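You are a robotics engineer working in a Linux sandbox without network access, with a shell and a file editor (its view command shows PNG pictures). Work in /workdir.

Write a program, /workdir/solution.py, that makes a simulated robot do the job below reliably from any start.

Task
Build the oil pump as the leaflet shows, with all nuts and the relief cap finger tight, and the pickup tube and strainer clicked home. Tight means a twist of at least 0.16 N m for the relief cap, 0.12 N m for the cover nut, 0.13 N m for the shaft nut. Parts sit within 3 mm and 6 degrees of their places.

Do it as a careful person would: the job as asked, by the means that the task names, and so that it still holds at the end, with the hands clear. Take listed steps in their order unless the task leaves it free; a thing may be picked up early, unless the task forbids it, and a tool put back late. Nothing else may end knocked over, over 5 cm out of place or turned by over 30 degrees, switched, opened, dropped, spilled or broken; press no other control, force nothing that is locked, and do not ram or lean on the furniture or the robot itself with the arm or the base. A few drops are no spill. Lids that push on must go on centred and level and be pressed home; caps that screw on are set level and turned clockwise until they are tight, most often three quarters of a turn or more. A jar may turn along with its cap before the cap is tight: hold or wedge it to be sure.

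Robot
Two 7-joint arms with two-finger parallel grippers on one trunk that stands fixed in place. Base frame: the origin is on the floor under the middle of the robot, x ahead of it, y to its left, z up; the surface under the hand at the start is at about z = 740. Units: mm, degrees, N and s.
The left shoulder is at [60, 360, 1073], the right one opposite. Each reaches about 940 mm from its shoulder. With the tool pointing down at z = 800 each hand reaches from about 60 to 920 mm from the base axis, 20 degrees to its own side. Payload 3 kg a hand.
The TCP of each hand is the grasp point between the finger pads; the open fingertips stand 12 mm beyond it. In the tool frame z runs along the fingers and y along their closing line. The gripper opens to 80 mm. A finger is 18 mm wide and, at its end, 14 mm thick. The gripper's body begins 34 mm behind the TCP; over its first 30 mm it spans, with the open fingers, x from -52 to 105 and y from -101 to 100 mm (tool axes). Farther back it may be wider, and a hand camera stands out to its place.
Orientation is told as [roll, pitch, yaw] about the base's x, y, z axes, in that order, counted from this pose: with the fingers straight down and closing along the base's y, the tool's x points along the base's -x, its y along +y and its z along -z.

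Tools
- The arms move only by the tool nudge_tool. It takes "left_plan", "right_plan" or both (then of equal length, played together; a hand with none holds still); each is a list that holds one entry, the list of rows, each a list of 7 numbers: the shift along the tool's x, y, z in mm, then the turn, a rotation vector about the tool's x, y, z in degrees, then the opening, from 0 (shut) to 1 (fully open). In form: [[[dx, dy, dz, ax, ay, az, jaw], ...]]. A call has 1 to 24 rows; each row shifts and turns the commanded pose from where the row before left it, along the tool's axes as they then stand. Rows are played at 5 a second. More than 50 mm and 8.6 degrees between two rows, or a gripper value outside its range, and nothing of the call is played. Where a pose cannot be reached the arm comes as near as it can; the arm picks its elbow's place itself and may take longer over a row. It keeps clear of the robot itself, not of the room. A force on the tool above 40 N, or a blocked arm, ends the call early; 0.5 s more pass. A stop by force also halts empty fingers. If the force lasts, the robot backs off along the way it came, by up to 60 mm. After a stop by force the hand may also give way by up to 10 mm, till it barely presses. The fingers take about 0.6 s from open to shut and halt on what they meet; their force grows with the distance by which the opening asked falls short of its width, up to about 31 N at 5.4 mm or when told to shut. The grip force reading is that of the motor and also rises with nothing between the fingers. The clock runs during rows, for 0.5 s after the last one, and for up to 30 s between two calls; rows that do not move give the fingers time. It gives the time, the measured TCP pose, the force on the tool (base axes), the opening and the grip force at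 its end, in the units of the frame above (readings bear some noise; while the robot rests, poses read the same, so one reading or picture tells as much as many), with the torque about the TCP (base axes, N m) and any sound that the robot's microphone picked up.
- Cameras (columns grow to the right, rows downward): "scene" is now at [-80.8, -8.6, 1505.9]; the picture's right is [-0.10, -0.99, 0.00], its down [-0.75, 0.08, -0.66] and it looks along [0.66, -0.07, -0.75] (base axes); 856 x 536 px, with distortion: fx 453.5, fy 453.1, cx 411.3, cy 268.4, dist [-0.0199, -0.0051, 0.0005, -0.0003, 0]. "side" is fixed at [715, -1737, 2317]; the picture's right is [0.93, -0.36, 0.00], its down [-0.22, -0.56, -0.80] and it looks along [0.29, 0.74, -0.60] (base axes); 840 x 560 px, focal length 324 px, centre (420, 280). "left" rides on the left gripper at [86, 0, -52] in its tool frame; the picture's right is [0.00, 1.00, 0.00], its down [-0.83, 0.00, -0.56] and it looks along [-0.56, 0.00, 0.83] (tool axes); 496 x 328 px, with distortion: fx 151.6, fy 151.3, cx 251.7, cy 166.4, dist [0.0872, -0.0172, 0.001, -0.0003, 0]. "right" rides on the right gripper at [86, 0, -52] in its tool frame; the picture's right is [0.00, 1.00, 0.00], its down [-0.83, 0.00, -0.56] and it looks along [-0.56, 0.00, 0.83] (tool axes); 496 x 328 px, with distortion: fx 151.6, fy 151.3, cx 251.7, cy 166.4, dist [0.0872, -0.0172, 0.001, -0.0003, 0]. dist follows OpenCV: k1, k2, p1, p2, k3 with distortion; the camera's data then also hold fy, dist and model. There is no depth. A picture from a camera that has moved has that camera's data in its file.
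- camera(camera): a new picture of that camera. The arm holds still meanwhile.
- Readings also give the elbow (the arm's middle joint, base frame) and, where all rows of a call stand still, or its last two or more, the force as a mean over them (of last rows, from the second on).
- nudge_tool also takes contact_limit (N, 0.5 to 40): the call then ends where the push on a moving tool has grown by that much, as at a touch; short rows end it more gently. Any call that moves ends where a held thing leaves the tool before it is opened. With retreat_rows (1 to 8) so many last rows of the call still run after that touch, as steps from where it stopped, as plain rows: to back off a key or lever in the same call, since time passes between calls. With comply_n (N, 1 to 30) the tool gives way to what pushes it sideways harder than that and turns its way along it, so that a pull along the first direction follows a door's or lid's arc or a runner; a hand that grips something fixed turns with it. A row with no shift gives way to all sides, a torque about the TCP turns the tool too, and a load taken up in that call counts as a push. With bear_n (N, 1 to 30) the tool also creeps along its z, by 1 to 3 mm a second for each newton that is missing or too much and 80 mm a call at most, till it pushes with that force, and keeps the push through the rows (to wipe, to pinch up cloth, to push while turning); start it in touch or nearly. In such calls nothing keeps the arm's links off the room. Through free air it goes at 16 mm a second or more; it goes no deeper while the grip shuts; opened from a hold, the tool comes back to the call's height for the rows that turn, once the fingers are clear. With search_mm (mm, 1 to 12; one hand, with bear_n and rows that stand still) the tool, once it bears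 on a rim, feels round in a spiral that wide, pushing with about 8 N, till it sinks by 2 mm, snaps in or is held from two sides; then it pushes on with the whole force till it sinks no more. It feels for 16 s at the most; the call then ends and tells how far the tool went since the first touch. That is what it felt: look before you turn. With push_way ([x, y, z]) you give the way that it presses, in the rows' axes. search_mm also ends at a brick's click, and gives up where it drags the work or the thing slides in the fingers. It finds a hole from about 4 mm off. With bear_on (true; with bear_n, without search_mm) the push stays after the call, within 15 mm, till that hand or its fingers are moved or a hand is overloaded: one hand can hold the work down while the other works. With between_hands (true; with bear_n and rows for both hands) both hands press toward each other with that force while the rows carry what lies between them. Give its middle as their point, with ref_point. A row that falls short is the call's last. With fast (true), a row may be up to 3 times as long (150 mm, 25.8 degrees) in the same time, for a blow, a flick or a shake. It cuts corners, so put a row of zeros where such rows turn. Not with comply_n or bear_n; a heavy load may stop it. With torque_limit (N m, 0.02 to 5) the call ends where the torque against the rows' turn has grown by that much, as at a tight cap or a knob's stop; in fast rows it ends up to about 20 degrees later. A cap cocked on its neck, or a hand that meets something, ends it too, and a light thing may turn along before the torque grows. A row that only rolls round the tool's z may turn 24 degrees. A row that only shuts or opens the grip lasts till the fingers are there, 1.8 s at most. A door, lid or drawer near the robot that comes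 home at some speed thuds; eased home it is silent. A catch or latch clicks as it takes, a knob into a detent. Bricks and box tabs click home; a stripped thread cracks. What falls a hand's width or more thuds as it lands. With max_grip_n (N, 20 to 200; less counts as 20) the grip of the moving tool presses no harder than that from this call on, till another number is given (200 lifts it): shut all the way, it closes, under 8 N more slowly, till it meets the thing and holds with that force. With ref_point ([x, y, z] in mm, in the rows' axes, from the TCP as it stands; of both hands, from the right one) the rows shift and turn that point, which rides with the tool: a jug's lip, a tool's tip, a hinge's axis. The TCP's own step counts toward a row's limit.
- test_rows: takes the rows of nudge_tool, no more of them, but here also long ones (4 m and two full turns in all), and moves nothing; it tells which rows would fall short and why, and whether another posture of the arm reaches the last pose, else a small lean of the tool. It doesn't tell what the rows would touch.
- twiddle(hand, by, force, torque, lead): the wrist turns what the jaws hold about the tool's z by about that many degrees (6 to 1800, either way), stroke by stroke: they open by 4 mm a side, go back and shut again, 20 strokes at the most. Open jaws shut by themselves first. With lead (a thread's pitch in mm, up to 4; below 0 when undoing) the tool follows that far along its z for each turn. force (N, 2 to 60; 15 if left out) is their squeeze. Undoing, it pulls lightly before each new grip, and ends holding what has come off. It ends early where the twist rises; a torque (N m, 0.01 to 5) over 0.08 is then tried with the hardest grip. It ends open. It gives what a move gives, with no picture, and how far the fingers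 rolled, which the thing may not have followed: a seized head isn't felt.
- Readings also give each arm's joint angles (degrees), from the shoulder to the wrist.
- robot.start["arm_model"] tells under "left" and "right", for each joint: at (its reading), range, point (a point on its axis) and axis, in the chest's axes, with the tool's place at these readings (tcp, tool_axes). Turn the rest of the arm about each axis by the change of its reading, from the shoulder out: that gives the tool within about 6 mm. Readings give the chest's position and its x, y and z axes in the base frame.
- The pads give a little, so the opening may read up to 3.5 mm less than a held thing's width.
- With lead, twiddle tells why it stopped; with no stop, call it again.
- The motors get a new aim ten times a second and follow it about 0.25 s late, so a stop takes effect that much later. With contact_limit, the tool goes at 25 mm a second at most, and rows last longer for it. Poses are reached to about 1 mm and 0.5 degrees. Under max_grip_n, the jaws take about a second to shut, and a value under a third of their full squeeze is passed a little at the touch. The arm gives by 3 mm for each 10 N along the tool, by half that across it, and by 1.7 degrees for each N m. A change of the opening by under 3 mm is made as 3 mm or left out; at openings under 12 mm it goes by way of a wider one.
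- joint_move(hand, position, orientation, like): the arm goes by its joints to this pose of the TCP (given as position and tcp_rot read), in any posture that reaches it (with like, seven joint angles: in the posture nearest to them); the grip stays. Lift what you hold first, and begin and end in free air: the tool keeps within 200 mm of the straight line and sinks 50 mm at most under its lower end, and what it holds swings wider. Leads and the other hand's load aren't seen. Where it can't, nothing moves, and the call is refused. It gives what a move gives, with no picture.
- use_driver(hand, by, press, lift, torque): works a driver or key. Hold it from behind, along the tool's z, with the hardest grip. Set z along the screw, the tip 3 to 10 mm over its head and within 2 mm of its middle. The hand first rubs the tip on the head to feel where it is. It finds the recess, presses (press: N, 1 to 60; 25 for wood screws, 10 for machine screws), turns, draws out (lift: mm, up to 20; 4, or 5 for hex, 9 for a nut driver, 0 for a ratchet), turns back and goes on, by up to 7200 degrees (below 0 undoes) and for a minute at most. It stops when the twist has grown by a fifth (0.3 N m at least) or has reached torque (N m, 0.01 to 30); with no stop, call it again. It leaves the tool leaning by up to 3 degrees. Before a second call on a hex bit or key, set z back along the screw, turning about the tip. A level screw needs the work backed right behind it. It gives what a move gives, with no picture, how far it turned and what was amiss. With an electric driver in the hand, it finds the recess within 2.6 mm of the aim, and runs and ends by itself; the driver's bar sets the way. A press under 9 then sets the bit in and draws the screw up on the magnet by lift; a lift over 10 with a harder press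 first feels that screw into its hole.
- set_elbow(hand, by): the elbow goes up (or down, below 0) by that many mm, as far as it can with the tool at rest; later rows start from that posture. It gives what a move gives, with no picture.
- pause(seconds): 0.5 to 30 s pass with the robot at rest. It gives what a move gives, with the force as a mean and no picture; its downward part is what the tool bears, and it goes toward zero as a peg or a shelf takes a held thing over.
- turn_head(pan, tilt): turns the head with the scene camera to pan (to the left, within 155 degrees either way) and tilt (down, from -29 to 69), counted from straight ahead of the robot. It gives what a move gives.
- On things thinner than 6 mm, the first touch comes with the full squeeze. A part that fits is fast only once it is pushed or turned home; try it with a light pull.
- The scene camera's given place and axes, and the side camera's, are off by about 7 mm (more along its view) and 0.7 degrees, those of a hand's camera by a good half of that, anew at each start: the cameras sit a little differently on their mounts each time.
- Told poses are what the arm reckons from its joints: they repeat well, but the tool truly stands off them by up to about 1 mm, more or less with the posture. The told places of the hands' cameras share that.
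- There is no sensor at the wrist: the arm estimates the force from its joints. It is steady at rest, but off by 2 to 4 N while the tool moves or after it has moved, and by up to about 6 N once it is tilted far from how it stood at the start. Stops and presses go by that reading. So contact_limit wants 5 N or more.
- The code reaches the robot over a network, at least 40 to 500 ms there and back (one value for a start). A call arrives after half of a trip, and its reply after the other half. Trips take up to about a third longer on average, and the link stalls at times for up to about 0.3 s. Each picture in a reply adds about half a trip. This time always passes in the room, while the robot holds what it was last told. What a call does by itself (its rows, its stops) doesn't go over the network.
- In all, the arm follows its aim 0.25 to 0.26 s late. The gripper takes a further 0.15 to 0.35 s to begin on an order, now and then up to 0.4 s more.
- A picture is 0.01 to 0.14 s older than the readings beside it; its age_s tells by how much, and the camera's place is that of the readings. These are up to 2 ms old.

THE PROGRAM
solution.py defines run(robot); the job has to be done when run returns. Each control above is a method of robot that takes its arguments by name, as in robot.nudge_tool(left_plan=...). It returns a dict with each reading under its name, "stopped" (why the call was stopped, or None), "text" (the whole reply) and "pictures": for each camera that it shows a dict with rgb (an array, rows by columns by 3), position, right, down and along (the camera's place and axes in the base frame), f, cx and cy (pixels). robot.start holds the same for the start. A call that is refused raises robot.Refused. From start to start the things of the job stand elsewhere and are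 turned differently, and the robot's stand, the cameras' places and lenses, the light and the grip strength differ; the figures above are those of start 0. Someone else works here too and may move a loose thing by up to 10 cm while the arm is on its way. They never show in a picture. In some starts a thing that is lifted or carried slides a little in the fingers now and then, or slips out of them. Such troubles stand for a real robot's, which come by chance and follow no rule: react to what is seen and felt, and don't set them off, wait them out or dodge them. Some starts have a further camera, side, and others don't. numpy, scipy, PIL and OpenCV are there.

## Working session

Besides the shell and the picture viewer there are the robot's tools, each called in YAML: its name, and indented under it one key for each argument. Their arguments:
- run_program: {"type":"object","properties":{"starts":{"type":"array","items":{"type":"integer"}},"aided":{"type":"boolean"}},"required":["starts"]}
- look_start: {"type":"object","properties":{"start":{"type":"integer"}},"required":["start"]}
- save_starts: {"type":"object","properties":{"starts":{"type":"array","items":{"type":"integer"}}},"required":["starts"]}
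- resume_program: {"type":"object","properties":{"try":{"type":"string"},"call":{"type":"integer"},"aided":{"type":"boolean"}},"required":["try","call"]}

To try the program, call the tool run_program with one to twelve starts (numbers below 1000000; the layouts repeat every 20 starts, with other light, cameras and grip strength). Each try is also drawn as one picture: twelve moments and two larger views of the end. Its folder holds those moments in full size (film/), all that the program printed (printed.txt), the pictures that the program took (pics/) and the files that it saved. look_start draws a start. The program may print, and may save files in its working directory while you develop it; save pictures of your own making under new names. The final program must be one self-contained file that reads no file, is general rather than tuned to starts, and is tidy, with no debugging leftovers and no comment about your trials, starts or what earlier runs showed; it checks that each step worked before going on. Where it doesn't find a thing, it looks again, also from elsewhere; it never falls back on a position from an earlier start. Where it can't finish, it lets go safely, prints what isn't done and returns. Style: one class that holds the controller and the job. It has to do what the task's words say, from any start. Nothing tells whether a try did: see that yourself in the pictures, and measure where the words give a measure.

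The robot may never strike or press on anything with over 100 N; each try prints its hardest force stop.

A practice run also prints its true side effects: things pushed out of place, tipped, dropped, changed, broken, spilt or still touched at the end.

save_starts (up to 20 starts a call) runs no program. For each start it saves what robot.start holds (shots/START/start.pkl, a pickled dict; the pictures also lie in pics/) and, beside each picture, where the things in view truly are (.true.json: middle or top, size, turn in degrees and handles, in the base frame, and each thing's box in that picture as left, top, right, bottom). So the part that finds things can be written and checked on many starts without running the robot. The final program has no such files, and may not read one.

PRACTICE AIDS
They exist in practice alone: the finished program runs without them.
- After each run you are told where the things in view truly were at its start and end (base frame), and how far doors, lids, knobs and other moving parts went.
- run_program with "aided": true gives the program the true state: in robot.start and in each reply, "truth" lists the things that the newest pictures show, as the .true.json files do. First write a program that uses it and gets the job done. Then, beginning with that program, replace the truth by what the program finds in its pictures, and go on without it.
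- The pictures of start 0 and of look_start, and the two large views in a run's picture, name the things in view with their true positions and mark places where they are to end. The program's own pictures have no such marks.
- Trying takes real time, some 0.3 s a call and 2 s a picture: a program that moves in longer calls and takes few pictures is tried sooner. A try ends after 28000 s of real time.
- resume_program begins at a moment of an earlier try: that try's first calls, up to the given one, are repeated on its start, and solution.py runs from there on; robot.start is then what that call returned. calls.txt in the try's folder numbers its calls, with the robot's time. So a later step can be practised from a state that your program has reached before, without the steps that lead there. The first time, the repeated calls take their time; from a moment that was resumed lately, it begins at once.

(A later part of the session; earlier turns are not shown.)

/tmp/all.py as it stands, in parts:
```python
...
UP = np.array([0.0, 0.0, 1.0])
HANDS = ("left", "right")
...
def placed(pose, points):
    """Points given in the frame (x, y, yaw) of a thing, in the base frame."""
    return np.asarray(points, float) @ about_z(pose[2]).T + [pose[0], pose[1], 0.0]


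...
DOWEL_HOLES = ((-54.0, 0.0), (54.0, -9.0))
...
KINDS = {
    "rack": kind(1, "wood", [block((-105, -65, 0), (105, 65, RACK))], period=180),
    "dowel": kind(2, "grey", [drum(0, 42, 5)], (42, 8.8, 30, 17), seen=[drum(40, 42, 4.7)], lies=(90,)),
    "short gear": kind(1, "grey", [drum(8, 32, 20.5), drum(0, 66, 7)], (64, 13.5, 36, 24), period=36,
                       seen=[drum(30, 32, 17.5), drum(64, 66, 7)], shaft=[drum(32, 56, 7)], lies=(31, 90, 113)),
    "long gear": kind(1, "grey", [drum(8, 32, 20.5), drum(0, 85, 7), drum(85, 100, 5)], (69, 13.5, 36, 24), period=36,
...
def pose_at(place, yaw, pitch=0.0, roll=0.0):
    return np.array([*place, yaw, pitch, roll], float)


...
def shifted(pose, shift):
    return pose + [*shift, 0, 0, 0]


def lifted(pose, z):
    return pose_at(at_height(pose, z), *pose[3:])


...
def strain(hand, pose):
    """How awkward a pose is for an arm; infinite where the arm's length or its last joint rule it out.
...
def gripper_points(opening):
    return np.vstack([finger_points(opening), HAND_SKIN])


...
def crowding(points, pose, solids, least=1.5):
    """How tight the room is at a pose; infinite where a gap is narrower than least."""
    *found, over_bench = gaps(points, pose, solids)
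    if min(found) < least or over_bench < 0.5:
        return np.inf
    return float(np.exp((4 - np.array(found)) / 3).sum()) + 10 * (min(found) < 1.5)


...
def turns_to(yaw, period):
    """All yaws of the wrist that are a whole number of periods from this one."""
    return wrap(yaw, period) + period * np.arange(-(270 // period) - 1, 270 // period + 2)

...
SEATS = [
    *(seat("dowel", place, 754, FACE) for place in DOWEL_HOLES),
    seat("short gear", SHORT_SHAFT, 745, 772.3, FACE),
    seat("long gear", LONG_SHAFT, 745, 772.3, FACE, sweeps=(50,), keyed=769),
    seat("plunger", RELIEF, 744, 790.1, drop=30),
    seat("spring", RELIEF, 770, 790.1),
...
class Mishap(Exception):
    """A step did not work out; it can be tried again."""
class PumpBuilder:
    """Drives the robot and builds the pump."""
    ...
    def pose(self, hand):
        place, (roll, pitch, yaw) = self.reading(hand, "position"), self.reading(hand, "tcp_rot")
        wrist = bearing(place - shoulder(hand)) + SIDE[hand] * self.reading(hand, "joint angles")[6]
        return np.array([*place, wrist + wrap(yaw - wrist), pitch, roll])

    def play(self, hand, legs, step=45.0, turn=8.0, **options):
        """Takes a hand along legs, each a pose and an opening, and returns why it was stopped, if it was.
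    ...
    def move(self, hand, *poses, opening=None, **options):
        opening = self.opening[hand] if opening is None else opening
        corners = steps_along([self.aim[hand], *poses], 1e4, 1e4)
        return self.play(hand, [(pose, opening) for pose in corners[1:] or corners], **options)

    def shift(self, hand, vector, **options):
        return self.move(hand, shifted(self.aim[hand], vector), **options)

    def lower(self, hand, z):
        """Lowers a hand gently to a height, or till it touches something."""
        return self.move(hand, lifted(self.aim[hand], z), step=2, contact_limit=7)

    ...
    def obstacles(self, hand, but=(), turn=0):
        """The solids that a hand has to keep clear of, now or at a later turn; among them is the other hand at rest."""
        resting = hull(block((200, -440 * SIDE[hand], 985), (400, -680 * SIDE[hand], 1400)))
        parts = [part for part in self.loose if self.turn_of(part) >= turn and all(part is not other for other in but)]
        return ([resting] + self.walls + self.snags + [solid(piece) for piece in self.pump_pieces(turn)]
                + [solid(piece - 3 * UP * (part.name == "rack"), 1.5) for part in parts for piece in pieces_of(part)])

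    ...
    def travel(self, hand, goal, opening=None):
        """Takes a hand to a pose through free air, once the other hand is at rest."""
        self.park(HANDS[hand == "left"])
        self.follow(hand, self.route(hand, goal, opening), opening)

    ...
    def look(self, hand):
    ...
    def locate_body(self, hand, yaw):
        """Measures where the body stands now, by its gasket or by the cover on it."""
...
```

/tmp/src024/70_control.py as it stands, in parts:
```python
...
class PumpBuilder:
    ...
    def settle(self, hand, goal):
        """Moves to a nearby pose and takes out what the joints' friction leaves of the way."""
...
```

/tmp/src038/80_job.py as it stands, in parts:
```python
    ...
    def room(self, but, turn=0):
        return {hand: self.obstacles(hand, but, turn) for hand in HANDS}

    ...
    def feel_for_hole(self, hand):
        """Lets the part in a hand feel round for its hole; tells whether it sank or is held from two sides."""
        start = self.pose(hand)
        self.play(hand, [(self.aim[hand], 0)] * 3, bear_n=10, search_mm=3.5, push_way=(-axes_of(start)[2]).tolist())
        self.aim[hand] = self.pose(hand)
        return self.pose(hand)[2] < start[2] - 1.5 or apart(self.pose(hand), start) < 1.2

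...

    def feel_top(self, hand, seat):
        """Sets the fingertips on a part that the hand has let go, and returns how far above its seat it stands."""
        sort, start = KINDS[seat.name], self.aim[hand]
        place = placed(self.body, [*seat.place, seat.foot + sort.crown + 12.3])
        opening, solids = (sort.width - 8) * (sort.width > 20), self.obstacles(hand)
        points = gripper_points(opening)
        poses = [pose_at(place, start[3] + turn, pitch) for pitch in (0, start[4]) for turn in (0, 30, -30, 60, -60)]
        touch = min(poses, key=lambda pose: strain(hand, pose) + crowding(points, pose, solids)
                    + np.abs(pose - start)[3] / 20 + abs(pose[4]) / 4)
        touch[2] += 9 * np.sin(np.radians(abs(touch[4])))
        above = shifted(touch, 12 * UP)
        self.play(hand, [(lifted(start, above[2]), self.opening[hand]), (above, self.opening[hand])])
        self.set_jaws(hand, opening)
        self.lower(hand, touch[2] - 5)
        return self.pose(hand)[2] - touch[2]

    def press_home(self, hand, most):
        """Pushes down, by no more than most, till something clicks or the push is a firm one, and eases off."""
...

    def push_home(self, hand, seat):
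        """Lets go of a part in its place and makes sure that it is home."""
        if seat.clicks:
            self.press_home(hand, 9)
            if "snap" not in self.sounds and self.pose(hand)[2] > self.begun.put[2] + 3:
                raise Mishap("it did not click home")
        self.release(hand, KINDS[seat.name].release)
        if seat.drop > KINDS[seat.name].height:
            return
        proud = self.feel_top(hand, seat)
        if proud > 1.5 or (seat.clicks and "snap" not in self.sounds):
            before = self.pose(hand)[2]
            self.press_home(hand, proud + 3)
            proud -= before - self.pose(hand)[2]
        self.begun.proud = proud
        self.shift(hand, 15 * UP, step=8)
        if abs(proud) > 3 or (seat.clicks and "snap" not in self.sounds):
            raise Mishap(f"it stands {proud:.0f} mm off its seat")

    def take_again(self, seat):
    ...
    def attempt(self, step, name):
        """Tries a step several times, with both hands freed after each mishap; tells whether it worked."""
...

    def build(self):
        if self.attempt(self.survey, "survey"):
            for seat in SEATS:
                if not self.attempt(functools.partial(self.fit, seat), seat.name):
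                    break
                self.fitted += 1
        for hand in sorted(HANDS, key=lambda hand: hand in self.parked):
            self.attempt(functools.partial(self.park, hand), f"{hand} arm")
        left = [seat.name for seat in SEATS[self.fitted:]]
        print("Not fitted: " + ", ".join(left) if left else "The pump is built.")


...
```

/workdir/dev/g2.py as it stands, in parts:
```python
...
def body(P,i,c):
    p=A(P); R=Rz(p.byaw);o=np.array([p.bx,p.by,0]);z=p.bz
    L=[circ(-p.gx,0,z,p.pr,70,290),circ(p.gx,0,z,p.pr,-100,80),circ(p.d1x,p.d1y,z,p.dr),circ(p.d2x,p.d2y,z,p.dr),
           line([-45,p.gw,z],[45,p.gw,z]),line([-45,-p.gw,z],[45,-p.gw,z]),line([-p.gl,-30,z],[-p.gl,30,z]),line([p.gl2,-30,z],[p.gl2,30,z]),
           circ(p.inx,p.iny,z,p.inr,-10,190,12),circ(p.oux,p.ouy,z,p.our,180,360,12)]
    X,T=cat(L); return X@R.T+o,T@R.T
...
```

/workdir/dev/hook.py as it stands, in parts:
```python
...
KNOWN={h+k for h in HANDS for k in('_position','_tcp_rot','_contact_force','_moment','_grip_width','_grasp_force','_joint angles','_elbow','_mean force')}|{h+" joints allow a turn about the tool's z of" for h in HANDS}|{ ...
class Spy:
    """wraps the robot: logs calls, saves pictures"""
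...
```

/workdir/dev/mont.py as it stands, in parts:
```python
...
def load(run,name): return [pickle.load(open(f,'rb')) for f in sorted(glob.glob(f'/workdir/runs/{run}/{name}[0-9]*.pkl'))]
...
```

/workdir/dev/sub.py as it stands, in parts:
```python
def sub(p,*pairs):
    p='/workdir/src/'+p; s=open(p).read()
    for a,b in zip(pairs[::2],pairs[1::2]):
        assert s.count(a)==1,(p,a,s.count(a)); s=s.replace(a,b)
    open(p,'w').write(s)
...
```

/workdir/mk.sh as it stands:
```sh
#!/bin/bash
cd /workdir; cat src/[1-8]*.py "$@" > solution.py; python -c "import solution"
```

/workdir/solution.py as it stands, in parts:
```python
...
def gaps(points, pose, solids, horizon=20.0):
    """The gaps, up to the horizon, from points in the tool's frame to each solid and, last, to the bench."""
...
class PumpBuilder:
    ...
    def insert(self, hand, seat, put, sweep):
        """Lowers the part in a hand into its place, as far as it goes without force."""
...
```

View /workdir/v/a.png

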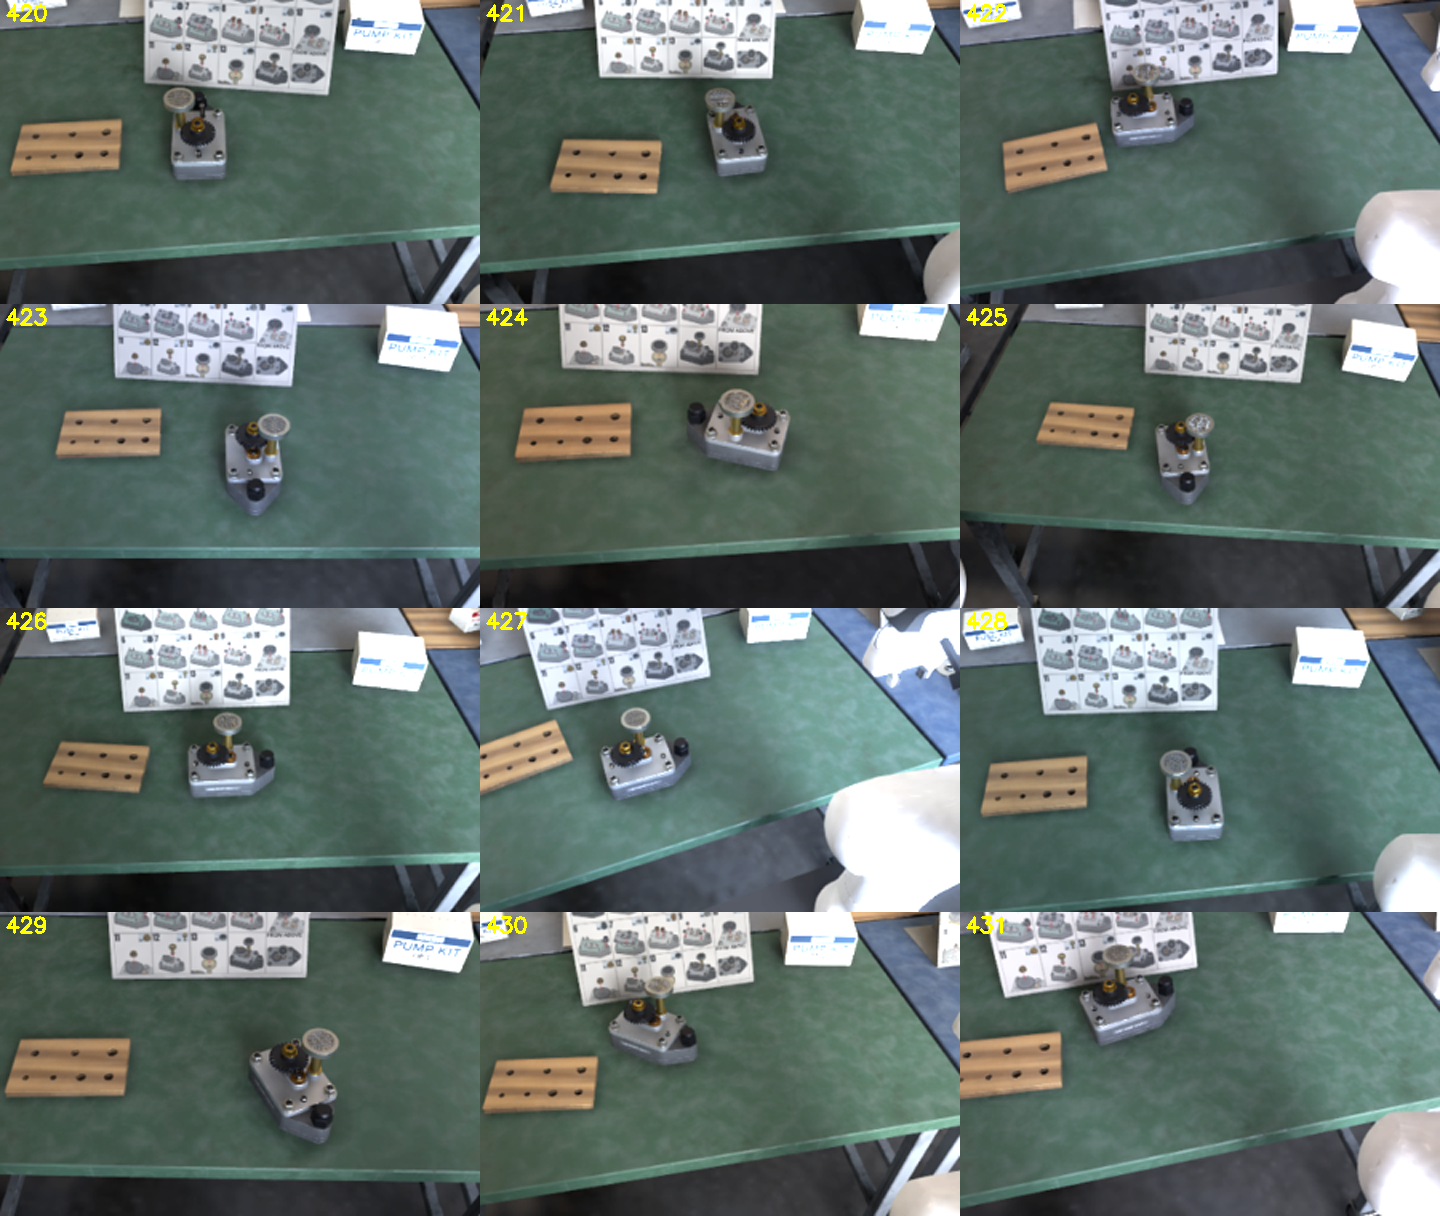

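```bash
cd /workdir && python - <<'E'
exec(open('dev/sub.py').read())
sub('80_job.py',
'''        sort, start = KINDS[seat.name], self.aim[hand]
        place = placed(self.body, [*seat.place, seat.foot + sort.crown + 12.3])
        opening, solids''','''        sort, start, place = KINDS[seat.name], self.aim[hand], self.touch_point(seat)
        opening, solids''',
'''    def feel_top(self, hand, seat):
''','''    def touch_point(self, seat):
        """The place of the TCP when the fingertips stand on a part that is home."""
        return placed(self.body, [*seat.place, seat.foot + KINDS[seat.name].crown + 12.3])

    def feel_top(self, hand, seat):
''',
'''        above = shifted(touch, 12 * UP)
        self.play(hand, [(lifted(start''','''        above = lifted(touch, max(touch[2] + 12, start[2]))
        self.play(hand, [(lifted(start''',
'''    def push_home(self, hand, seat):
''','''    def settle(self, hand, seat):
        """Presses with the fingertips on a part that is not home, and returns how far off its seat it stays."""
        proud = self.feel_top(hand, seat)
        if proud > 1.5 or (seat.clicks and "snap" not in self.sounds):
            before = self.pose(hand)[2]
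            self.press_home(hand, proud + 3)
            proud -= before - self.pose(hand)[2]
        self.shift(hand, 15 * UP, step=8)
        return proud

    def push_home(self, hand, seat):
''',
'''        proud = self.feel_top(hand, seat)
        if proud > 1.5 or (seat.clicks and "snap" not in self.sounds):
            before = self.pose(hand)[2]
            self.press_home(hand, proud + 3)
            proud -= before - self.pose(hand)[2]
        self.begun.proud = proud
        self.shift(hand, 15 * UP, step=8)
        if abs(proud) > 3 or (seat.clicks and "snap" not in self.sounds):
            raise Mishap(f"it stands {proud:.0f} mm off its seat")
''','''        self.begun.proud = self.settle(hand, seat)
        if abs(self.begun.proud) > 3 or (seat.clicks and "snap" not in self.sounds):
            raise Mishap(f"it stands {self.begun.proud:.0f} mm off its seat")

    def check_dowel(self, seat):
        """Makes sure that a dowel is still home now that the cover is screwed down."""
        def cost(hand, pose):
            return (strain(hand, pose) + crowding(gripper_points(0), pose, self.obstacles(hand))
                    + (hand in self.parked) / 2 + abs(pose[3] - self.aim[hand][3]) / 600)

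        poses = [pose_at(self.touch_point(seat), yaw) for yaw in turns_to(self.body[2], 15)]
        hand, touch = min(itertools.product(HANDS, poses), key=lambda way: cost(*way))
        self.travel(hand, shifted(touch, 40 * UP), 0)
        proud = self.settle(hand, seat)
        if abs(proud) > 3:
            self.locate_body(hand, touch[3])
            raise Mishap(f"it stands {proud:.0f} mm off its seat")
''',
'''    def build(self):
        if self.attempt(self.survey, "survey"):
            for seat in SEATS:
                if not''','''    def build(self):
        raised = []
        if self.attempt(self.survey, "survey"):
            for seat in SEATS:
                if seat.name == "drive gear":  # it will overhang the dowels
                    raised = [dowel for dowel in SEATS[:len(DOWEL_HOLES)]
                              if not self.attempt(functools.partial(self.check_dowel, dowel), dowel.name)]
                if not''',
'''        left = [seat.name for seat in SEATS[self.fitted:]]''','''        left = [seat.name for seat in raised + SEATS[self.fitted:]]''')
E
sed -n 525,600p runs/038_start420/calls.txt | cut -c1-170; ls runs/038_start420 | head; ls runs | tail -8; ls -t dev | head -8
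```

```text
525 1124.9 s nudge_tool
526 1128.7 s nudge_tool
527 1132.2 s nudge_tool
528 1135.6 s nudge_tool
529 1138.8 s nudge_tool
530 1142.2 s nudge_tool
531 1145.3 s nudge_tool
532 1148.8 s nudge_tool
533 1152.0 s nudge_tool
534 1155.4 s nudge_tool
535 1158.8 s nudge_tool
536 1162.2 s nudge_tool
537 1165.6 s nudge_tool
538 1169.1 s nudge_tool
539 1172.2 s nudge_tool
540 1176.1 s nudge_tool
541 1179.5 s nudge_tool
542 1182.9 s nudge_tool
543 1186.5 s nudge_tool
544 1190.3 s nudge_tool
545 1191.5 s nudge_tool
546 1192.7 s nudge_tool
547 1194.1 s nudge_tool
548 1195.1 s nudge_tool
549 1196.1 s nudge_tool
550 1197.2 s pause
551 1198.3 s nudge_tool
552 1199.9 s nudge_tool
553 1200.9 s nudge_tool
554 1202.1 s nudge_tool
555 1203.3 s nudge_tool
556 1204.8 s nudge_tool
557 1205.8 s nudge_tool
558 1206.8 s nudge_tool
559 1207.8 s nudge_tool
560 1208.8 s nudge_tool
561 1210.0 s nudge_tool
562 1211.2 s nudge_tool
563 1212.8 s nudge_tool
564 1213.8 s nudge_tool
565 1214.7 s nudge_tool
566 1215.7 s nudge_tool
567 1216.7 s nudge_tool
568 1217.7 s nudge_tool
569 1219.0 s nudge_tool
570 1220.5 s nudge_tool
571 1221.5 s nudge_tool
572 1222.5 s nudge_tool
573 1223.6 s pause
574 1224.8 s nudge_tool
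575 1226.4 s nudge_tool
576 1227.4 s pause
577 1228.6 s nudge_tool
578 1231.3 s nudge_tool
579 1231.4 s camera
580 1233.2 s nudge_tool
581 1233.2 s camera
582 1234.9 s nudge_tool
583 1236.6 s nudge_tool
584 1239.7 s nudge_tool
585 1239.8 s camera
586 1241.6 s nudge_tool
587 1242.8 s nudge_tool
588 1245.9 s nudge_tool
589 1247.8 s nudge_tool
590 1249.8 s nudge_tool
591 1251.9 s nudge_tool
592 1253.9 s nudge_tool
593 1255.2 s nudge_tool
594 1259.6 s nudge_tool
595 1261.6 s nudge_tool
596 1263.8 s nudge_tool
597 1265.0 s nudge_tool
598 1266.0 s nudge_tool
599 1267.2 s nudge_tool
600 1269.8 s nudge_tool
calls.txt
film
film.png
pics
printed.txt
solution.py
038_start426
038_start427
038_start428
038_start429
038_start430
038_start431
039_start420
040_start420
crop.py
w2.py
w1.py
tw.py
z7.py
z6.py
z5.py
trk.py
```

```bash
cd /workdir && python - <<'E'
exec(open('dev/sub.py').read())
sub('80_job.py',
'''        self.travel(hand, shifted(touch, 40 * UP), 0)
        proud = self.settle''','''        self.move(hand, lifted(self.aim[hand], max(self.aim[hand][2], touch[2] + 40)))
        self.travel(hand, shifted(touch, 40 * UP), 0)
        proud = self.settle''')
E
cat > dev/w3.py <<'E'
def run(robot):
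    spy=Spy(robot); j=PumpBuilder(spy); spy.job=j
    j.body=np.array([620.5,-19.5,-3.]); j.fitted=14; j.parked={'left'}; j.opening['right']=26.
    def truth():
        j.look('right'); print([(t['name'],t['centre'],t.get('tilt')) for t in spy.truth if 'dowel' in t['name'] or 'cover'==t['name'][-5:] or 'body' in t['name']])
    f=j.settle
    def g(h,s):
        r=f(h,s); print('settle',h,r,j.pose(h)); return r
    j.settle=g
    truth()
    for d in SEATS[:2]:
        try: j.check_dowel(d)
        except Mishap as m: print('mishap',m)
        truth()
    print(open('log.txt').read())
E
./mk.sh dev/hook.py dev/w3.py
```

```text
(no output)
```

resume_program:
  try: "runs/038_start420"
  call: 577
  aided: true

```text
start 420: the program ran to its end; ended at 1238 s after 6 calls; force stops 0; side effects: none; picture: runs/041_start420/film.png
truly, at the start (base frame, mm): oil pump body middle [644.0, -20.0, 772.0], turned -3.0 degrees; dowel middle [624.0, 322.0, 765.0], turned -90.0 degrees; dowel middle [624.0, 272.0, 765.0], turned -90.0 degrees; long-shaft gear middle [680.0, 83.0, 790.0], turned 29.0 degrees; short-shaft gear middle [807.0, 189.0, 773.0], turned 51.0 degrees; relief plunger middle [594.0, 75.0, 753.0], turned -53.0 degrees; relief spring middle [533.0, 302.0, 758.0], turned 26.0 degrees; pump cover middle [629.0, -358.0, 752.0], turned 2.0 degrees; flanged bush middle [534.0, 242.0, 752.0], turned -78.0 degrees; flanged bush middle [495.0, 15.0, 752.0], turned 108.0 degrees; drive gear middle [705.0, -209.0, 750.0], turned -137.0 degrees; relief cap middle [545.0, 399.0, 755.0], turned -17.0 degrees; cover nut middle [500.0, -319.0, 745.0], turned 27.0 degrees; cover nut middle [427.0, -238.0, 745.0], turned 17.0 degrees;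 cover nut middle [579.0, -154.0, 745.0], turned 108.0 degrees; cover nut middle [730.0, -409.0, 745.0], turned -167.0 degrees
truly, at the end (base frame, mm): oil pump body middle [643.0, -20.0, 772.0], turned -3.0 degrees; dowel middle [675.0, -31.0, 799.0], turned -75.0 degrees; dowel middle [567.0, -17.0, 782.0], turned -78.0 degrees; long-shaft gear middle [603.0, -18.0, 795.0], turned 15.0 degrees; pump cover middle [621.0, -19.0, 792.0], turned -3.0 degrees; flanged bush middle [603.0, -18.0, 799.0], turned -106.0 degrees; flanged bush middle [639.0, -20.0, 799.0], turned 54.0 degrees; drive gear middle [705.0, -209.0, 750.0], turned -137.0 degrees; relief cap middle [717.0, -24.0, 796.0], turned -13.0 degrees; cover nut middle [565.0, 23.0, 796.0], turned 34.0 degrees; cover nut middle [679.0, 17.0, 796.0], turned 26.0 degrees; cover nut middle [562.0, -55.0, 796.0], turned 115.0 degrees; cover nut middle [675.0, -61.0, 796.0], turned -162.0 degrees; shaft nut middle [506.0, -271.0, 745.0], turned 149.0 degrees; pickup tube middle [441.0, -72.0, 759.0], turned -80.0 degrees; strainer middle [505.0, -496.0, 746.0], turned -112.0 degrees
[('oil pump body', [643.0, -20.0, 772.0], 0), ('dowel', [675.0, -31.0, 799.0], 3), ('dowel', [567.0, -17.0, 782.0], 2), ('pump cover', [621.0, -19.0, 792.0], 0)]
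mishap the left arm did not arrive: no clear way
[('oil pump body', [643.0, -20.0, 772.0], 0), ('dowel', [675.0, -31.0, 799.0], 3), ('dowel', [567.0, -17.0, 782.0], 2), ('pump cover', [621.0, -19.0, 792.0], 0)]
mishap the left arm did not arrive: no clear way
[('oil pump body', [643.0, -20.0, 772.0], 0), ('dowel', [675.0, -31.0, 799.0], 3), ('dowel', [567.0, -17.0, 782.0], 2), ('pump cover', [621.0, -19.0, 792.0], 0)]
#1 camera right x
#2 t1231.2 nudge1 l [340.2, 560.4, 999.4] [-0.1, 0.0, 0.1] F[1.0, 1.8, -0.5] M-0.12 w79.5 g0 j[-33, -31, -2, 160, -1, 50, -34]   
#3 t1235.4 nudge17 r [337.6, -559.1, 999.3] [-0.1, -0.1, -0.1] F[-0.6, 0.8, 2.2] M-0.07 w26.4 g0 j[-14, -34, -22, 160, -15, 52, -23]   
#4 camera right x
#5 t1237.5 nudge1 l [340.1, 560.4, 999.5] [-0.1, 0.0, 0.1] F[0.7, 0.4, -2.5] M-0.11 w79.5 g0 j[-33, -31, -2, 160, -1, 50, -34]   
#6 camera right x
```

```bash
cd /workdir && cat > /tmp/t1.py <<'E'
import sys,pickle; sys.path.insert(0,'/workdir')
from solution import *
import glob
class R: start=pickle.load(open(sorted(glob.glob('/workdir/shots/*/start.pkl'))[0],'rb'))
j=PumpBuilder(R); j.body=np.array([620.5,-19.5,-3.]); j.fitted=14
for s in SEATS[:2]:
    print(j.touch_point(s))
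    for h in HANDS:
        print(h,[(int(y),round(strain(h,pose_at(j.touch_point(s),y)),1),round(gaps(gripper_points(0),pose_at(j.touch_point(s),y),j.obstacles(h)).min(),1)) for y in turns_to(-3,30)])
E
python /tmp/t1.py
```

```text
[566.57400512 -16.67385836 808.3       ]
left [(-303, inf, np.float64(-2.2)), (-273, inf, np.float64(-1.6)), (-243, inf, np.float64(-1.4)), (-213, np.float64(0.2), np.float64(0.3)), (-183, np.float64(0.1), np.float64(0.3)), (-153, np.float64(0.0), np.float64(0.3)), (-123, np.float64(0.0), np.float64(-1.4)), (-93, np.float64(0.0), np.float64(-1.6)), (-63, np.float64(0.0), np.float64(-2.2)), (-33, np.float64(0.0), np.float64(0.3)), (-3, np.float64(0.0), np.float64(0.3)), (27, np.float64(0.1), np.float64(0.3)), (57, np.float64(0.3), np.float64(-2.2)), (87, inf, np.float64(-1.6)), (117, inf, np.float64(-1.4)), (147, inf, np.float64(0.3)), (177, inf, np.float64(0.3)), (207, inf, np.float64(0.3)), (237, inf, np.float64(-1.4)), (267, inf, np.float64(-1.6)), (297, inf, np.float64(-2.2))]
right [(-303, inf, np.float64(-2.2)), (-273, inf, np.float64(-1.6)), (-243, inf, np.float64(-1.4)), (-213, inf, np.float64(0.3)), (-183, inf, np.float64(0.3)), (-153, inf, np.float64(0.3)), (-123, inf, np.float64(-1.4)), (-93, inf, np.float64(-1.6)), (-63, np.float64(0.3), np.float64(-2.2)), (-33, np.float64(0.1), np.float64(0.3)), (-3, np.float64(0.0), np.float64(0.3)), (27, np.float64(0.0), np.float64(0.3)), (57, np.float64(0.0), np.float64(-2.2)), (87, np.float64(0.0), np.float64(-1.6)), (117, np.float64(0.0), np.float64(-1.4)), (147, np.float64(0.0), np.float64(0.3)), (177, np.float64(0.1), np.float64(0.3)), (207, np.float64(0.2), np.float64(0.3)), (237, inf, np.float64(-1.4)), (267, inf, np.float64(-1.6)), (297, inf, np.float64(-2.2))]
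[673.95497127 -31.31380745 808.3       ]
left [(-303, inf, np.float64(0.3)), (-273, inf, np.float64(-1.8)), (-243, inf, np.float64(0.3)), (-213, np.float64(0.5), np.float64(0.3)), (-183, np.float64(0.4), np.float64(0.3)), (-153, np.float64(0.3), np.float64(0.3)), (-123, np.float64(0.3), np.float64(0.3)), (-93, np.float64(0.3), np.float64(-1.8)), (-63, np.float64(0.3), np.float64(0.3)), (-33, np.float64(0.3), np.float64(0.3)), (-3, np.float64(0.3), np.float64(0.3)), (27, np.float64(0.4), np.float64(0.3)), (57, np.float64(0.5), np.float64(0.3)), (87, inf, np.float64(-1.8)), (117, inf, np.float64(0.3)), (147, inf, np.float64(0.3)), (177, inf, np.float64(0.3)), (207, inf, np.float64(0.3)), (237, inf, np.float64(0.3)), (267, inf, np.float64(-1.8)), (297, inf, np.float64(0.3))]
right [(-303, inf, np.float64(0.3)), (-273, inf, np.float64(-1.8)), (-243, inf, np.float64(0.3)), (-213, inf, np.float64(0.3)), (-183, inf, np.float64(0.3)), (-153, inf, np.float64(0.3)), (-123, inf, np.float64(0.3)), (-93, inf, np.float64(-1.8)), (-63, np.float64(0.4), np.float64(0.3)), (-33, np.float64(0.2), np.float64(0.3)), (-3, np.float64(0.1), np.float64(0.3)), (27, np.float64(0.1), np.float64(0.3)), (57, np.float64(0.1), np.float64(0.3)), (87, np.float64(0.1), np.float64(-1.8)), (117, np.float64(0.1), np.float64(0.3)), (147, np.float64(0.1), np.float64(0.3)), (177, np.float64(0.2), np.float64(0.3)), (207, np.float64(0.4), np.float64(0.3)), (237, inf, np.float64(0.3)), (267, inf, np.float64(-1.8)), (297, inf, np.float64(0.3))]
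```

```bash
cd /workdir && python - <<'E'
exec(open('dev/sub.py').read())
sub('80_job.py',
'''crowding(gripper_points(0), pose, self.obstacles(hand))
                    + (hand in''','''crowding(gripper_points(0), pose, solids[hand], 0)
                    + (hand in''',
'''        poses = [pose_at(self.touch_point(seat), yaw) for yaw in turns_to(self.body[2], 15)]
''','''        poses, solids = [pose_at(self.touch_point(seat), yaw) for yaw in turns_to(self.body[2], 15)], self.room([])
''')
E
./mk.sh dev/hook.py dev/w3.py
```

```text
(no output)
```

resume_program:
  try: "runs/038_start420"
  call: 577
  aided: true

```text
start 420: the program ran to its end; ended at 1272 s after 41 calls; force stops 0; side effects: none; picture: runs/042_start420/film.png
truly, at the start (base frame, mm): oil pump body middle [644.0, -20.0, 772.0], turned -3.0 degrees; dowel middle [624.0, 322.0, 765.0], turned -90.0 degrees; dowel middle [624.0, 272.0, 765.0], turned -90.0 degrees; long-shaft gear middle [680.0, 83.0, 790.0], turned 29.0 degrees; short-shaft gear middle [807.0, 189.0, 773.0], turned 51.0 degrees; relief plunger middle [594.0, 75.0, 753.0], turned -53.0 degrees; relief spring middle [533.0, 302.0, 758.0], turned 26.0 degrees; pump cover middle [629.0, -358.0, 752.0], turned 2.0 degrees; flanged bush middle [534.0, 242.0, 752.0], turned -78.0 degrees; flanged bush middle [495.0, 15.0, 752.0], turned 108.0 degrees; drive gear middle [705.0, -209.0, 750.0], turned -137.0 degrees; relief cap middle [545.0, 399.0, 755.0], turned -17.0 degrees; cover nut middle [500.0, -319.0, 745.0], turned 27.0 degrees; cover nut middle [427.0, -238.0, 745.0], turned 17.0 degrees; cover nut middle [579.0, -154.0, 745.0], turned 108.0 degrees; cover nut middle [730.0, -409.0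, 745.0], turned -167.0 degrees
truly, at the end (base frame, mm): oil pump body middle [643.0, -20.0, 772.0], turned -3.0 degrees; dowel middle [675.0, -31.0, 799.0], turned -76.0 degrees; dowel middle [567.0, -17.0, 775.0], turned -78.0 degrees; long-shaft gear middle [603.0, -18.0, 795.0], turned 15.0 degrees; short-shaft gear middle [639.0, -20.0, 778.0], turned 67.0 degrees; pump cover middle [621.0, -19.0, 792.0], turned -3.0 degrees; flanged bush middle [603.0, -18.0, 799.0], turned -106.0 degrees; flanged bush middle [639.0, -20.0, 799.0], turned 54.0 degrees; drive gear middle [705.0, -209.0, 750.0], turned -137.0 degrees; relief cap middle [717.0, -24.0, 796.0], turned -13.0 degrees; cover nut middle [565.0, 23.0, 796.0], turned 35.0 degrees; cover nut middle [679.0, 17.0, 796.0], turned 26.0 degrees; cover nut middle [562.0, -55.0, 796.0], turned 115.0 degrees; cover nut middle [675.0, -61.0, 796.0], turned -161.0 degrees; shaft nut middle [506.0, -271.0, 745.0], turned 149.0 degrees; pickup tube middle [441.0, -72.0, 759.0], turned -80.0 degrees
 r [673.4, -31.3, 848.5] [0.0, 0.2, 176.9] F[-3.0, -0.2, -0.1] M0.08 w0.0 g28 j[13, 42, 17, 91, -16, 48, -139]   
#23 t1253.8 nudge1 r [673.4, -31.3, 848.6] [0.0, 0.2, 176.9] F[-3.0, -0.1, 0.0] M0.08 w0.0 g28 j[13, 42, 17, 91, -16, 48, -139]   
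#24 t1256.9 nudge23 r [674.5, -30.9, 831.8] [0.0, 0.2, 176.9] F[-1.9, 0.4, 0.1] M0.07 w0.0 g28 j[13, 44, 17, 90, -16, 46, -139] {'contact_limit': 7} stopped in row 12 (right hand): touch ["stopped in row 12 (right hand): the force on the tool changed by as much as was asked; the commanded pose now lies on the row's line, as far along as the tool got"]
#25 t1257.7 nudge1 r [673.8, -31.1, 831.7] [0.0, 0.3, 176.9] F[-1.8, -0.3, 2.7] M0.09 w0.0 g28 j[13, 44, 17, 91, -16, 46, -139]   
#26 t1258.5 nudge1 r [674.6, -30.6, 831.5] [-0.1, 0.4, 176.9] F[-2.5, 0.2, 6.1] M0.07 w0.0 g28 j[13, 44, 17, 90, -16, 46, -139]   
#27 t1259.2 nudge1 r [674.3, -30.7, 831.4] [-0.2, 0.5, 176.9] F[-2.5, 1.0, 9.0] M0.07 w0.0 g28 j[13, 44, 17, 91, -16, 46, -139]   
#28 t1260.0 nudge1 r [674.6, -30.6, 831.4] [-0.2, 0.5, 176.8] F[-3.7, 0.1, 12.5] M0.05 w0.0 g28 j[13, 44, 17, 91, -16, 46, -139]   
#29 t1260.8 nudge1 r [675.0, -30.3, 831.3] [-0.2, 0.6, 176.9] F[-4.9, -0.6, 16.2] M0.1 w0.0 g28 j[13, 44, 17, 90, -16, 46, -139]   
#30 t1261.6 nudge1 r [675.5, -30.1, 831.4] [-0.2, 0.7, 176.9] F[-4.3, -1.6, 19.5] M0.09 w0.0 g28 j[13, 44, 17, 90, -16, 46, -139]   
#31 t1262.4 nudge1 r [675.7, -29.9, 831.3] [-0.2, 0.7, 176.9] F[-5.7, -2.4, 23.1] M0.1 w0.0 g28 j[13, 44, 17, 90, -17, 46, -139]   
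#32 t1263.1 nudge1 r [676.0, -29.9, 831.3] [-0.3, 0.8, 176.9] F[-6.5, -1.8, 26.3] M0.09 w0.0 g28 j[13, 44, 17, 90, -17, 46, -139]   
#33 t1263.9 nudge1 r [676.4, -29.8, 831.1] [-0.4, 0.8, 176.9] F[-7.2, -2.1, 29.7] M0.1 w0.0 g28 j[13, 45, 17, 90, -17, 46, -139]   
#34 t1264.7 nudge1 r [676.6, -29.7, 831.1] [-0.4, 0.9, 176.9] F[-7.2, -3.0, 33.2] M0.09 w0.0 g28 j[13, 45, 17, 90, -17, 45, -139]   
#35 t1265.5 nudge1 r [673.4, -31.8, 831.5] [0.0, 0.3, 176.9] F[-0.9, 0.9, 1.3] M0.02 w0.0 g28 j[13, 44, 17, 91, -16, 46, -139]   
#36 t1266.5 nudge2 r [673.2, -31.6, 845.1] [0.0, 0.2, 176.9] F[-1.5, 1.5, 0.7] M-0.01 w0.0 g28 j[13, 43, 17, 91, -16, 47, -139]   
#37 t1268.3 nudge6 r [585.3, 3.3, 858.3] [-0.2, 0.2, 146.8] F[-2.3, 0.2, 1.4] M0.09 w0.0 g28 j[20, 32, 15, 107, -12, 41, -104]   
#38 camera right x
#39 t1271.5 nudge12 r [590.2, -47.0, 858.6] [0.0, 0.1, -138.0] F[-1.7, 0.6, 1.2] M0.01 w0.0 g28 j[4, 31, 27, 112, -21, 41, -177]   
#40 camera right x
#41 camera right x
```

```bash
cd /workdir && python - <<'E'
exec(open('dev/sub.py').read())
sub('80_job.py',
'''        if abs(proud) > 3:
            self.locate_body(hand, touch[3])
''','''        if proud > 3:
            self.lower(hand, touch[2])
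            self.feel_for_hole(hand)
            self.shift(hand, 35 * UP, step=8)
        if abs(proud) > 3:
            self.locate_body(hand, touch[3])
''')
E
cat > dev/w3.py <<'E'
def run(robot):
    spy=Spy(robot); j=PumpBuilder(spy); spy.job=j
    j.body=np.array([620.5,-19.5,-3.]); j.fitted=14; j.parked={'left'}; j.opening['right']=26.
    def truth():
        j.look('right'); print([(t['name'],t['centre'],t.get('tilt')) for t in spy.truth if 'dowel' in t['name'] or 'cover'==t['name'][-5:] or 'body' in t['name']])
    f=j.settle
    def g(h,s):
        r=f(h,s); print('settle',h,r.round(1),j.pose(h).round(1)); return r
    j.settle=g
    f2=j.feel_for_hole
    def g2(h):
        a=j.pose(h); r=f2(h); print('feel',r,(j.pose(h)-a).round(1),[l for l in j.state['text'].split('\n') if l.split(':')[0] not in KNOWN]); return r
    j.feel_for_hole=g2
    for d in SEATS[:2]:
        for k in range(3):
            try: j.check_dowel(d); truth(); break
            except Mishap as m: print('mishap',m,j.body.round(1))
            truth()
E
./mk.sh dev/hook.py dev/w3.py
```

```text
(no output)
```

resume_program:
  try: "runs/038_start420"
  call: 577
  aided: true

```text
start 420: the program ran to its end; ended at 1273 s after 45 calls; force stops 0; side effects: none; picture: runs/043_start420/film.png
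truly, at the start (base frame, mm): oil pump body middle [644.0, -20.0, 772.0], turned -3.0 degrees; dowel middle [624.0, 322.0, 765.0], turned -90.0 degrees; dowel middle [624.0, 272.0, 765.0], turned -90.0 degrees; long-shaft gear middle [680.0, 83.0, 790.0], turned 29.0 degrees; short-shaft gear middle [807.0, 189.0, 773.0], turned 51.0 degrees; relief plunger middle [594.0, 75.0, 753.0], turned -53.0 degrees; relief spring middle [533.0, 302.0, 758.0], turned 26.0 degrees; pump cover middle [629.0, -358.0, 752.0], turned 2.0 degrees; flanged bush middle [534.0, 242.0, 752.0], turned -78.0 degrees; flanged bush middle [495.0, 15.0, 752.0], turned 108.0 degrees; drive gear middle [705.0, -209.0, 750.0], turned -137.0 degrees; relief cap middle [545.0, 399.0, 755.0], turned -17.0 degrees; cover nut middle [500.0, -319.0, 745.0], turned 27.0 degrees; cover nut middle [427.0, -238.0, 745.0], turned 17.0 degrees; cover nut middle [579.0, -154.0, 745.0], turned 108.0 degrees; cover nut middle [730.0, -409.0, 745.0], turned -167.0 degrees
truly, at the end (base frame, mm): oil pump body middle [643.0, -20.0, 772.0], turned -3.0 degrees; dowel middle [674.0, -31.0, 775.0], turned -77.0 degrees; dowel middle [567.0, -17.0, 775.0], turned -78.0 degrees; long-shaft gear middle [603.0, -18.0, 795.0], turned 15.0 degrees; pump cover middle [621.0, -19.0, 792.0], turned -3.0 degrees; flanged bush middle [603.0, -18.0, 799.0], turned -106.0 degrees; flanged bush middle [639.0, -20.0, 799.0], turned 54.0 degrees; drive gear middle [705.0, -209.0, 750.0], turned -137.0 degrees; relief cap middle [717.0, -24.0, 796.0], turned -13.0 degrees; cover nut middle [565.0, 23.0, 796.0], turned 35.0 degrees; cover nut middle [679.0, 17.0, 796.0], turned 26.0 degrees; cover nut middle [562.0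, -55.0, 796.0], turned 115.0 degrees; cover nut middle [676.0, -61.0, 796.0], turned -161.0 degrees; shaft nut middle [506.0, -271.0, 745.0], turned 149.0 degrees; pickup tube middle [441.0, -72.0, 759.0], turned -80.0 degrees; strainer middle [505.0, -496.0, 746.0], turned -112.0 degrees
settle right -0.9 [ 5.661e+02 -1.700e+01  8.222e+02  1.770e+02  0.000e+00  1.000e-01]
[('oil pump body', [643.0, -20.0, 772.0], 0), ('dowel', [675.0, -31.0, 799.0], 3), ('dowel', [567.0, -17.0, 775.0], 2), ('pump cover', [621.0, -19.0, 792.0], 0)]
settle right -0.9 [673.8 -31.1 821.9 177.    0.    0. ]
[('oil pump body', [643.0, -20.0, 772.0], 0), ('dowel', [674.0, -31.0, 775.0], 2), ('dowel', [567.0, -17.0, 775.0], 2), ('pump cover', [621.0, -19.0, 792.0], 0)]
```

```bash
cd /workdir && python - <<'E'
s=open('dev/w3.py').read()
s=s.replace("    for d in SEATS[:2]:\n        for k in range(3):\n","    ph=j.press_home\n    for d in SEATS[:2]:\n        for k in range(3):\n            j.press_home=ph if k else (lambda *a:None)\n")
open('dev/w3.py','w').write(s)
E
./mk.sh dev/hook.py dev/w3.py
```

```text
(no output)
```

resume_program:
  try: "runs/038_start420"
  call: 577
  aided: true

```text
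start 420: the program ran to its end; ended at 1309 s after 44 calls; force stops 0; side effects: none; picture: runs/044_start420/film.png
truly, at the start (base frame, mm): oil pump body middle [644.0, -20.0, 772.0], turned -3.0 degrees; dowel middle [624.0, 322.0, 765.0], turned -90.0 degrees; dowel middle [624.0, 272.0, 765.0], turned -90.0 degrees; long-shaft gear middle [680.0, 83.0, 790.0], turned 29.0 degrees; short-shaft gear middle [807.0, 189.0, 773.0], turned 51.0 degrees; relief plunger middle [594.0, 75.0, 753.0], turned -53.0 degrees; relief spring middle [533.0, 302.0, 758.0], turned 26.0 degrees; pump cover middle [629.0, -358.0, 752.0], turned 2.0 degrees; flanged bush middle [534.0, 242.0, 752.0], turned -78.0 degrees; flanged bush middle [495.0, 15.0, 752.0], turned 108.0 degrees; drive gear middle [705.0, -209.0, 750.0], turned -137.0 degrees; relief cap middle [545.0, 399.0, 755.0], turned -17.0 degrees; cover nut middle [500.0, -319.0, 745.0], turned 27.0 degrees; cover nut middle [427.0, -238.0, 745.0], turned 17.0 degrees; cover nut middle [579.0, -154.0, 745.0], turned 108.0 degrees; cover nut middle [730.0, -409.0, 745.0], turned -167.0 degrees
truly, at the end (base frame, mm): oil pump body middle [643.0, -20.0, 772.0], turned -3.0 degrees; dowel middle [674.0, -31.0, 775.0], turned -72.0 degrees; dowel middle [567.0, -17.0, 775.0], turned -78.0 degrees; long-shaft gear middle [603.0, -18.0, 795.0], turned 15.0 degrees; pump cover middle [621.0, -19.0, 792.0], turned -3.0 degrees; flanged bush middle [603.0, -18.0, 799.0], turned -106.0 degrees; flanged bush middle [639.0, -20.0, 799.0], turned 54.0 degrees; drive gear middle [705.0, -209.0, 750.0], turned -137.0 degrees; relief cap middle [717.0, -24.0, 796.0], turned -13.0 degrees; cover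 nut middle [565.0, 23.0, 796.0], turned 35.0 degrees; cover nut middle [679.0, 17.0, 796.0], turned 26.0 degrees; cover nut middle [562.0, -55.0, 796.0], turned 115.0 degrees; cover nut middle [675.0, -61.0, 796.0], turned -161.0 degrees; shaft nut middle [506.0, -271.0, 745.0], turned 149.0 degrees; pickup tube middle [441.0, -72.0, 759.0], turned -80.0 degrees; strainer middle [505.0, -496.0, 746.0], turned -112.0 degrees
settle right 5.8 [ 5.661e+02 -1.660e+01  8.295e+02  1.770e+02  0.000e+00  1.000e-01]
feel True [-0.3  0.  -5.9  0.   0.2 -0.1] ['the right tool went since the first touch: [-0.4, -0.1, -5.4]', 'stopped in row 3 (right hand): it sank and bears again, or is held from two sides; the commanded pose is now the measured one']
mishap it stands 6 mm off its seat [622.9 -24.9  -3.3]
[('oil pump body', [643.0, -20.0, 772.0], 0), ('dowel', [675.0, -31.0, 799.0], 3), ('dowel', [567.0, -17.0, 775.0], 2), ('pump cover', [621.0, -19.0, 792.0], 0)]
settle right -0.8 [ 5.686e+02 -2.230e+01  8.223e+02  1.767e+02 -2.000e-01 -1.000e-01]
[('oil pump body', [643.0, -20.0, 772.0], 0), ('dowel', [675.0, -31.0, 799.0], 3), ('dowel', [567.0, -17.0, 775.0], 2), ('pump cover', [621.0, -19.0, 792.0], 0)]
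settle right 23.4 [676.2 -37.1 846.6 176.6   0.    0. ]
feel True [ -0.9  -2.3 -24.7   0.5  -1.8  -2.2] ['the right tool went since the first touch: [-1.3, -2.1, -24.5]', 'stopped in row 3 (right hand): it sank and bears again, or is held from two sides; the commanded pose is now the measured one']
mishap it stands 23 mm off its seat [616.5 -20.5  -3.4]
[('oil pump body', [643.0, -20.0, 772.0], 0), ('dowel', [674.0, -31.0, 775.0], 2), ('dowel', [567.0, -17.0, 775.0], 2), ('pump cover', [621.0, -19.0, 792.0], 0)]
settle right -1.0 [ 6.702e+02 -3.270e+01  8.217e+02  1.764e+02 -1.000e-01 -1.000e-01]
[('oil pump body', [643.0, -20.0, 772.0], 0), ('dowel', [674.0, -31.0, 775.0], 2), ('dowel', [567.0, -17.0, 775.0], 2), ('pump cover', [621.0, -19.0, 792.0], 0)]
```

```bash
cd /workdir && ./mk.sh && awk 'length>120' src/*.py; grep -n "def touch_point" -A75 solution.py | sed -n 1,95p; cp solution.py /tmp/solution_045.py; rm -rf /tmp/src045; cp -r src /tmp/src045
```

```text
1739:    def touch_point(self, seat):
1740-        """The place of the TCP when the fingertips stand on a part that is home."""
1741-        return placed(self.body, [*seat.place, seat.foot + KINDS[seat.name].crown + 12.3])
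1742-
1743-    def feel_top(self, hand, seat):
1744-        """Sets the fingertips on a part that the hand has let go, and returns how far above its seat it stands."""
1745-        sort, start, place = KINDS[seat.name], self.aim[hand], self.touch_point(seat)
1746-        opening, solids = (sort.width - 8) * (sort.width > 20), self.obstacles(hand)
1747-        points = gripper_points(opening)
1748-        poses = [pose_at(place, start[3] + turn, pitch) for pitch in (0, start[4]) for turn in (0, 30, -30, 60, -60)]
1749-        touch = min(poses, key=lambda pose: strain(hand, pose) + crowding(points, pose, solids)
1750-                    + np.abs(pose - start)[3] / 20 + abs(pose[4]) / 4)
1751-        touch[2] += 9 * np.sin(np.radians(abs(touch[4])))
1752-        above = lifted(touch, max(touch[2] + 12, start[2]))
1753-        self.play(hand, [(lifted(start, above[2]), self.opening[hand]), (above, self.opening[hand])])
1754-        self.set_jaws(hand, opening)
1755-        self.lower(hand, touch[2] - 5)
1756-        return self.pose(hand)[2] - touch[2]
1757-
1758-    def press_home(self, hand, most):
1759-        """Pushes down, by no more than most, till something clicks or the push is a firm one, and eases off."""
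1760-        start = self.pose(hand)[2]
1761-        for _ in range(int(most / 2) + 6):
1762-            if ("snap" in self.sounds or self.pose(hand)[2] < start - most or self.shift(hand, -2 * UP)
1763-                    or self.reading(hand, "contact_force")[2] > 31):
1764-                break
1765-        self.move(hand, lifted(self.aim[hand], self.pose(hand)[2]))
1766-
1767-    def settle(self, hand, seat):
1768-        """Presses with the fingertips on a part that is not home, and returns how far off its seat it stays."""
1769-        proud = self.feel_top(hand, seat)
1770-        if proud > 1.5 or (seat.clicks and "snap" not in self.sounds):
1771-            before = self.pose(hand)[2]
1772-            self.press_home(hand, proud + 3)
1773-            proud -= before - self.pose(hand)[2]
1774-        self.shift(hand, 15 * UP, step=8)
1775-        return proud
1776-
1777-    def push_home(self, hand, seat):
1778-        """Lets go of a part in its place and makes sure that it is home."""
1779-        if seat.clicks:
1780-            self.press_home(hand, 9)
1781-            if "snap" not in self.sounds and self.pose(hand)[2] > self.begun.put[2] + 3:
1782-                raise Mishap("it did not click home")
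1783-        self.release(hand, KINDS[seat.name].release)
1784-        if seat.drop > KINDS[seat.name].height:
1785-            return
1786-        self.begun.proud = self.settle(hand, seat)
1787-        if abs(self.begun.proud) > 3 or (seat.clicks and "snap" not in self.sounds):
1788-            raise Mishap(f"it stands {self.begun.proud:.0f} mm off its seat")
1789-
1790-    def check_dowel(self, seat):
1791-        """Makes sure that a dowel is still home now that the cover is screwed down."""
1792-        def cost(hand, pose):
1793-            return (strain(hand, pose) + crowding(gripper_points(0), pose, solids[hand], 0)
1794-                    + (hand in self.parked) / 2 + abs(pose[3] - self.aim[hand][3]) / 600)
1795-
1796-        poses, solids = [pose_at(self.touch_point(seat), yaw) for yaw in turns_to(self.body[2], 15)], self.room([])
1797-        hand, touch = min(itertools.product(HANDS, poses), key=lambda way: cost(*way))
1798-        self.move(hand, lifted(self.aim[hand], max(self.aim[hand][2], touch[2] + 40)))
1799-        self.travel(hand, shifted(touch, 40 * UP), 0)
1800-        proud = self.settle(hand, seat)
1801-        if proud > 3:
1802-            self.lower(hand, touch[2])
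1803-            self.feel_for_hole(hand)
1804-            self.shift(hand, 35 * UP, step=8)
1805-        if abs(proud) > 3:
1806-            self.locate_body(hand, touch[3])
1807-            raise Mishap(f"it stands {proud:.0f} mm off its seat")
1808-
1809-    def take_again(self, seat):
1810-        """Grips the part anew that was left in its place before it was home."""
1811-        plan, sort = self.begun, KINDS[seat.name]
1812-        self.locate_body(plan.hand, plan.put[3])
1813-        plan.put = put_near(plan.held, self.seat_goal(seat), plan.put[3])
1814-        grip = shifted(plan.put, max(plan.proud, 0) * UP)
```

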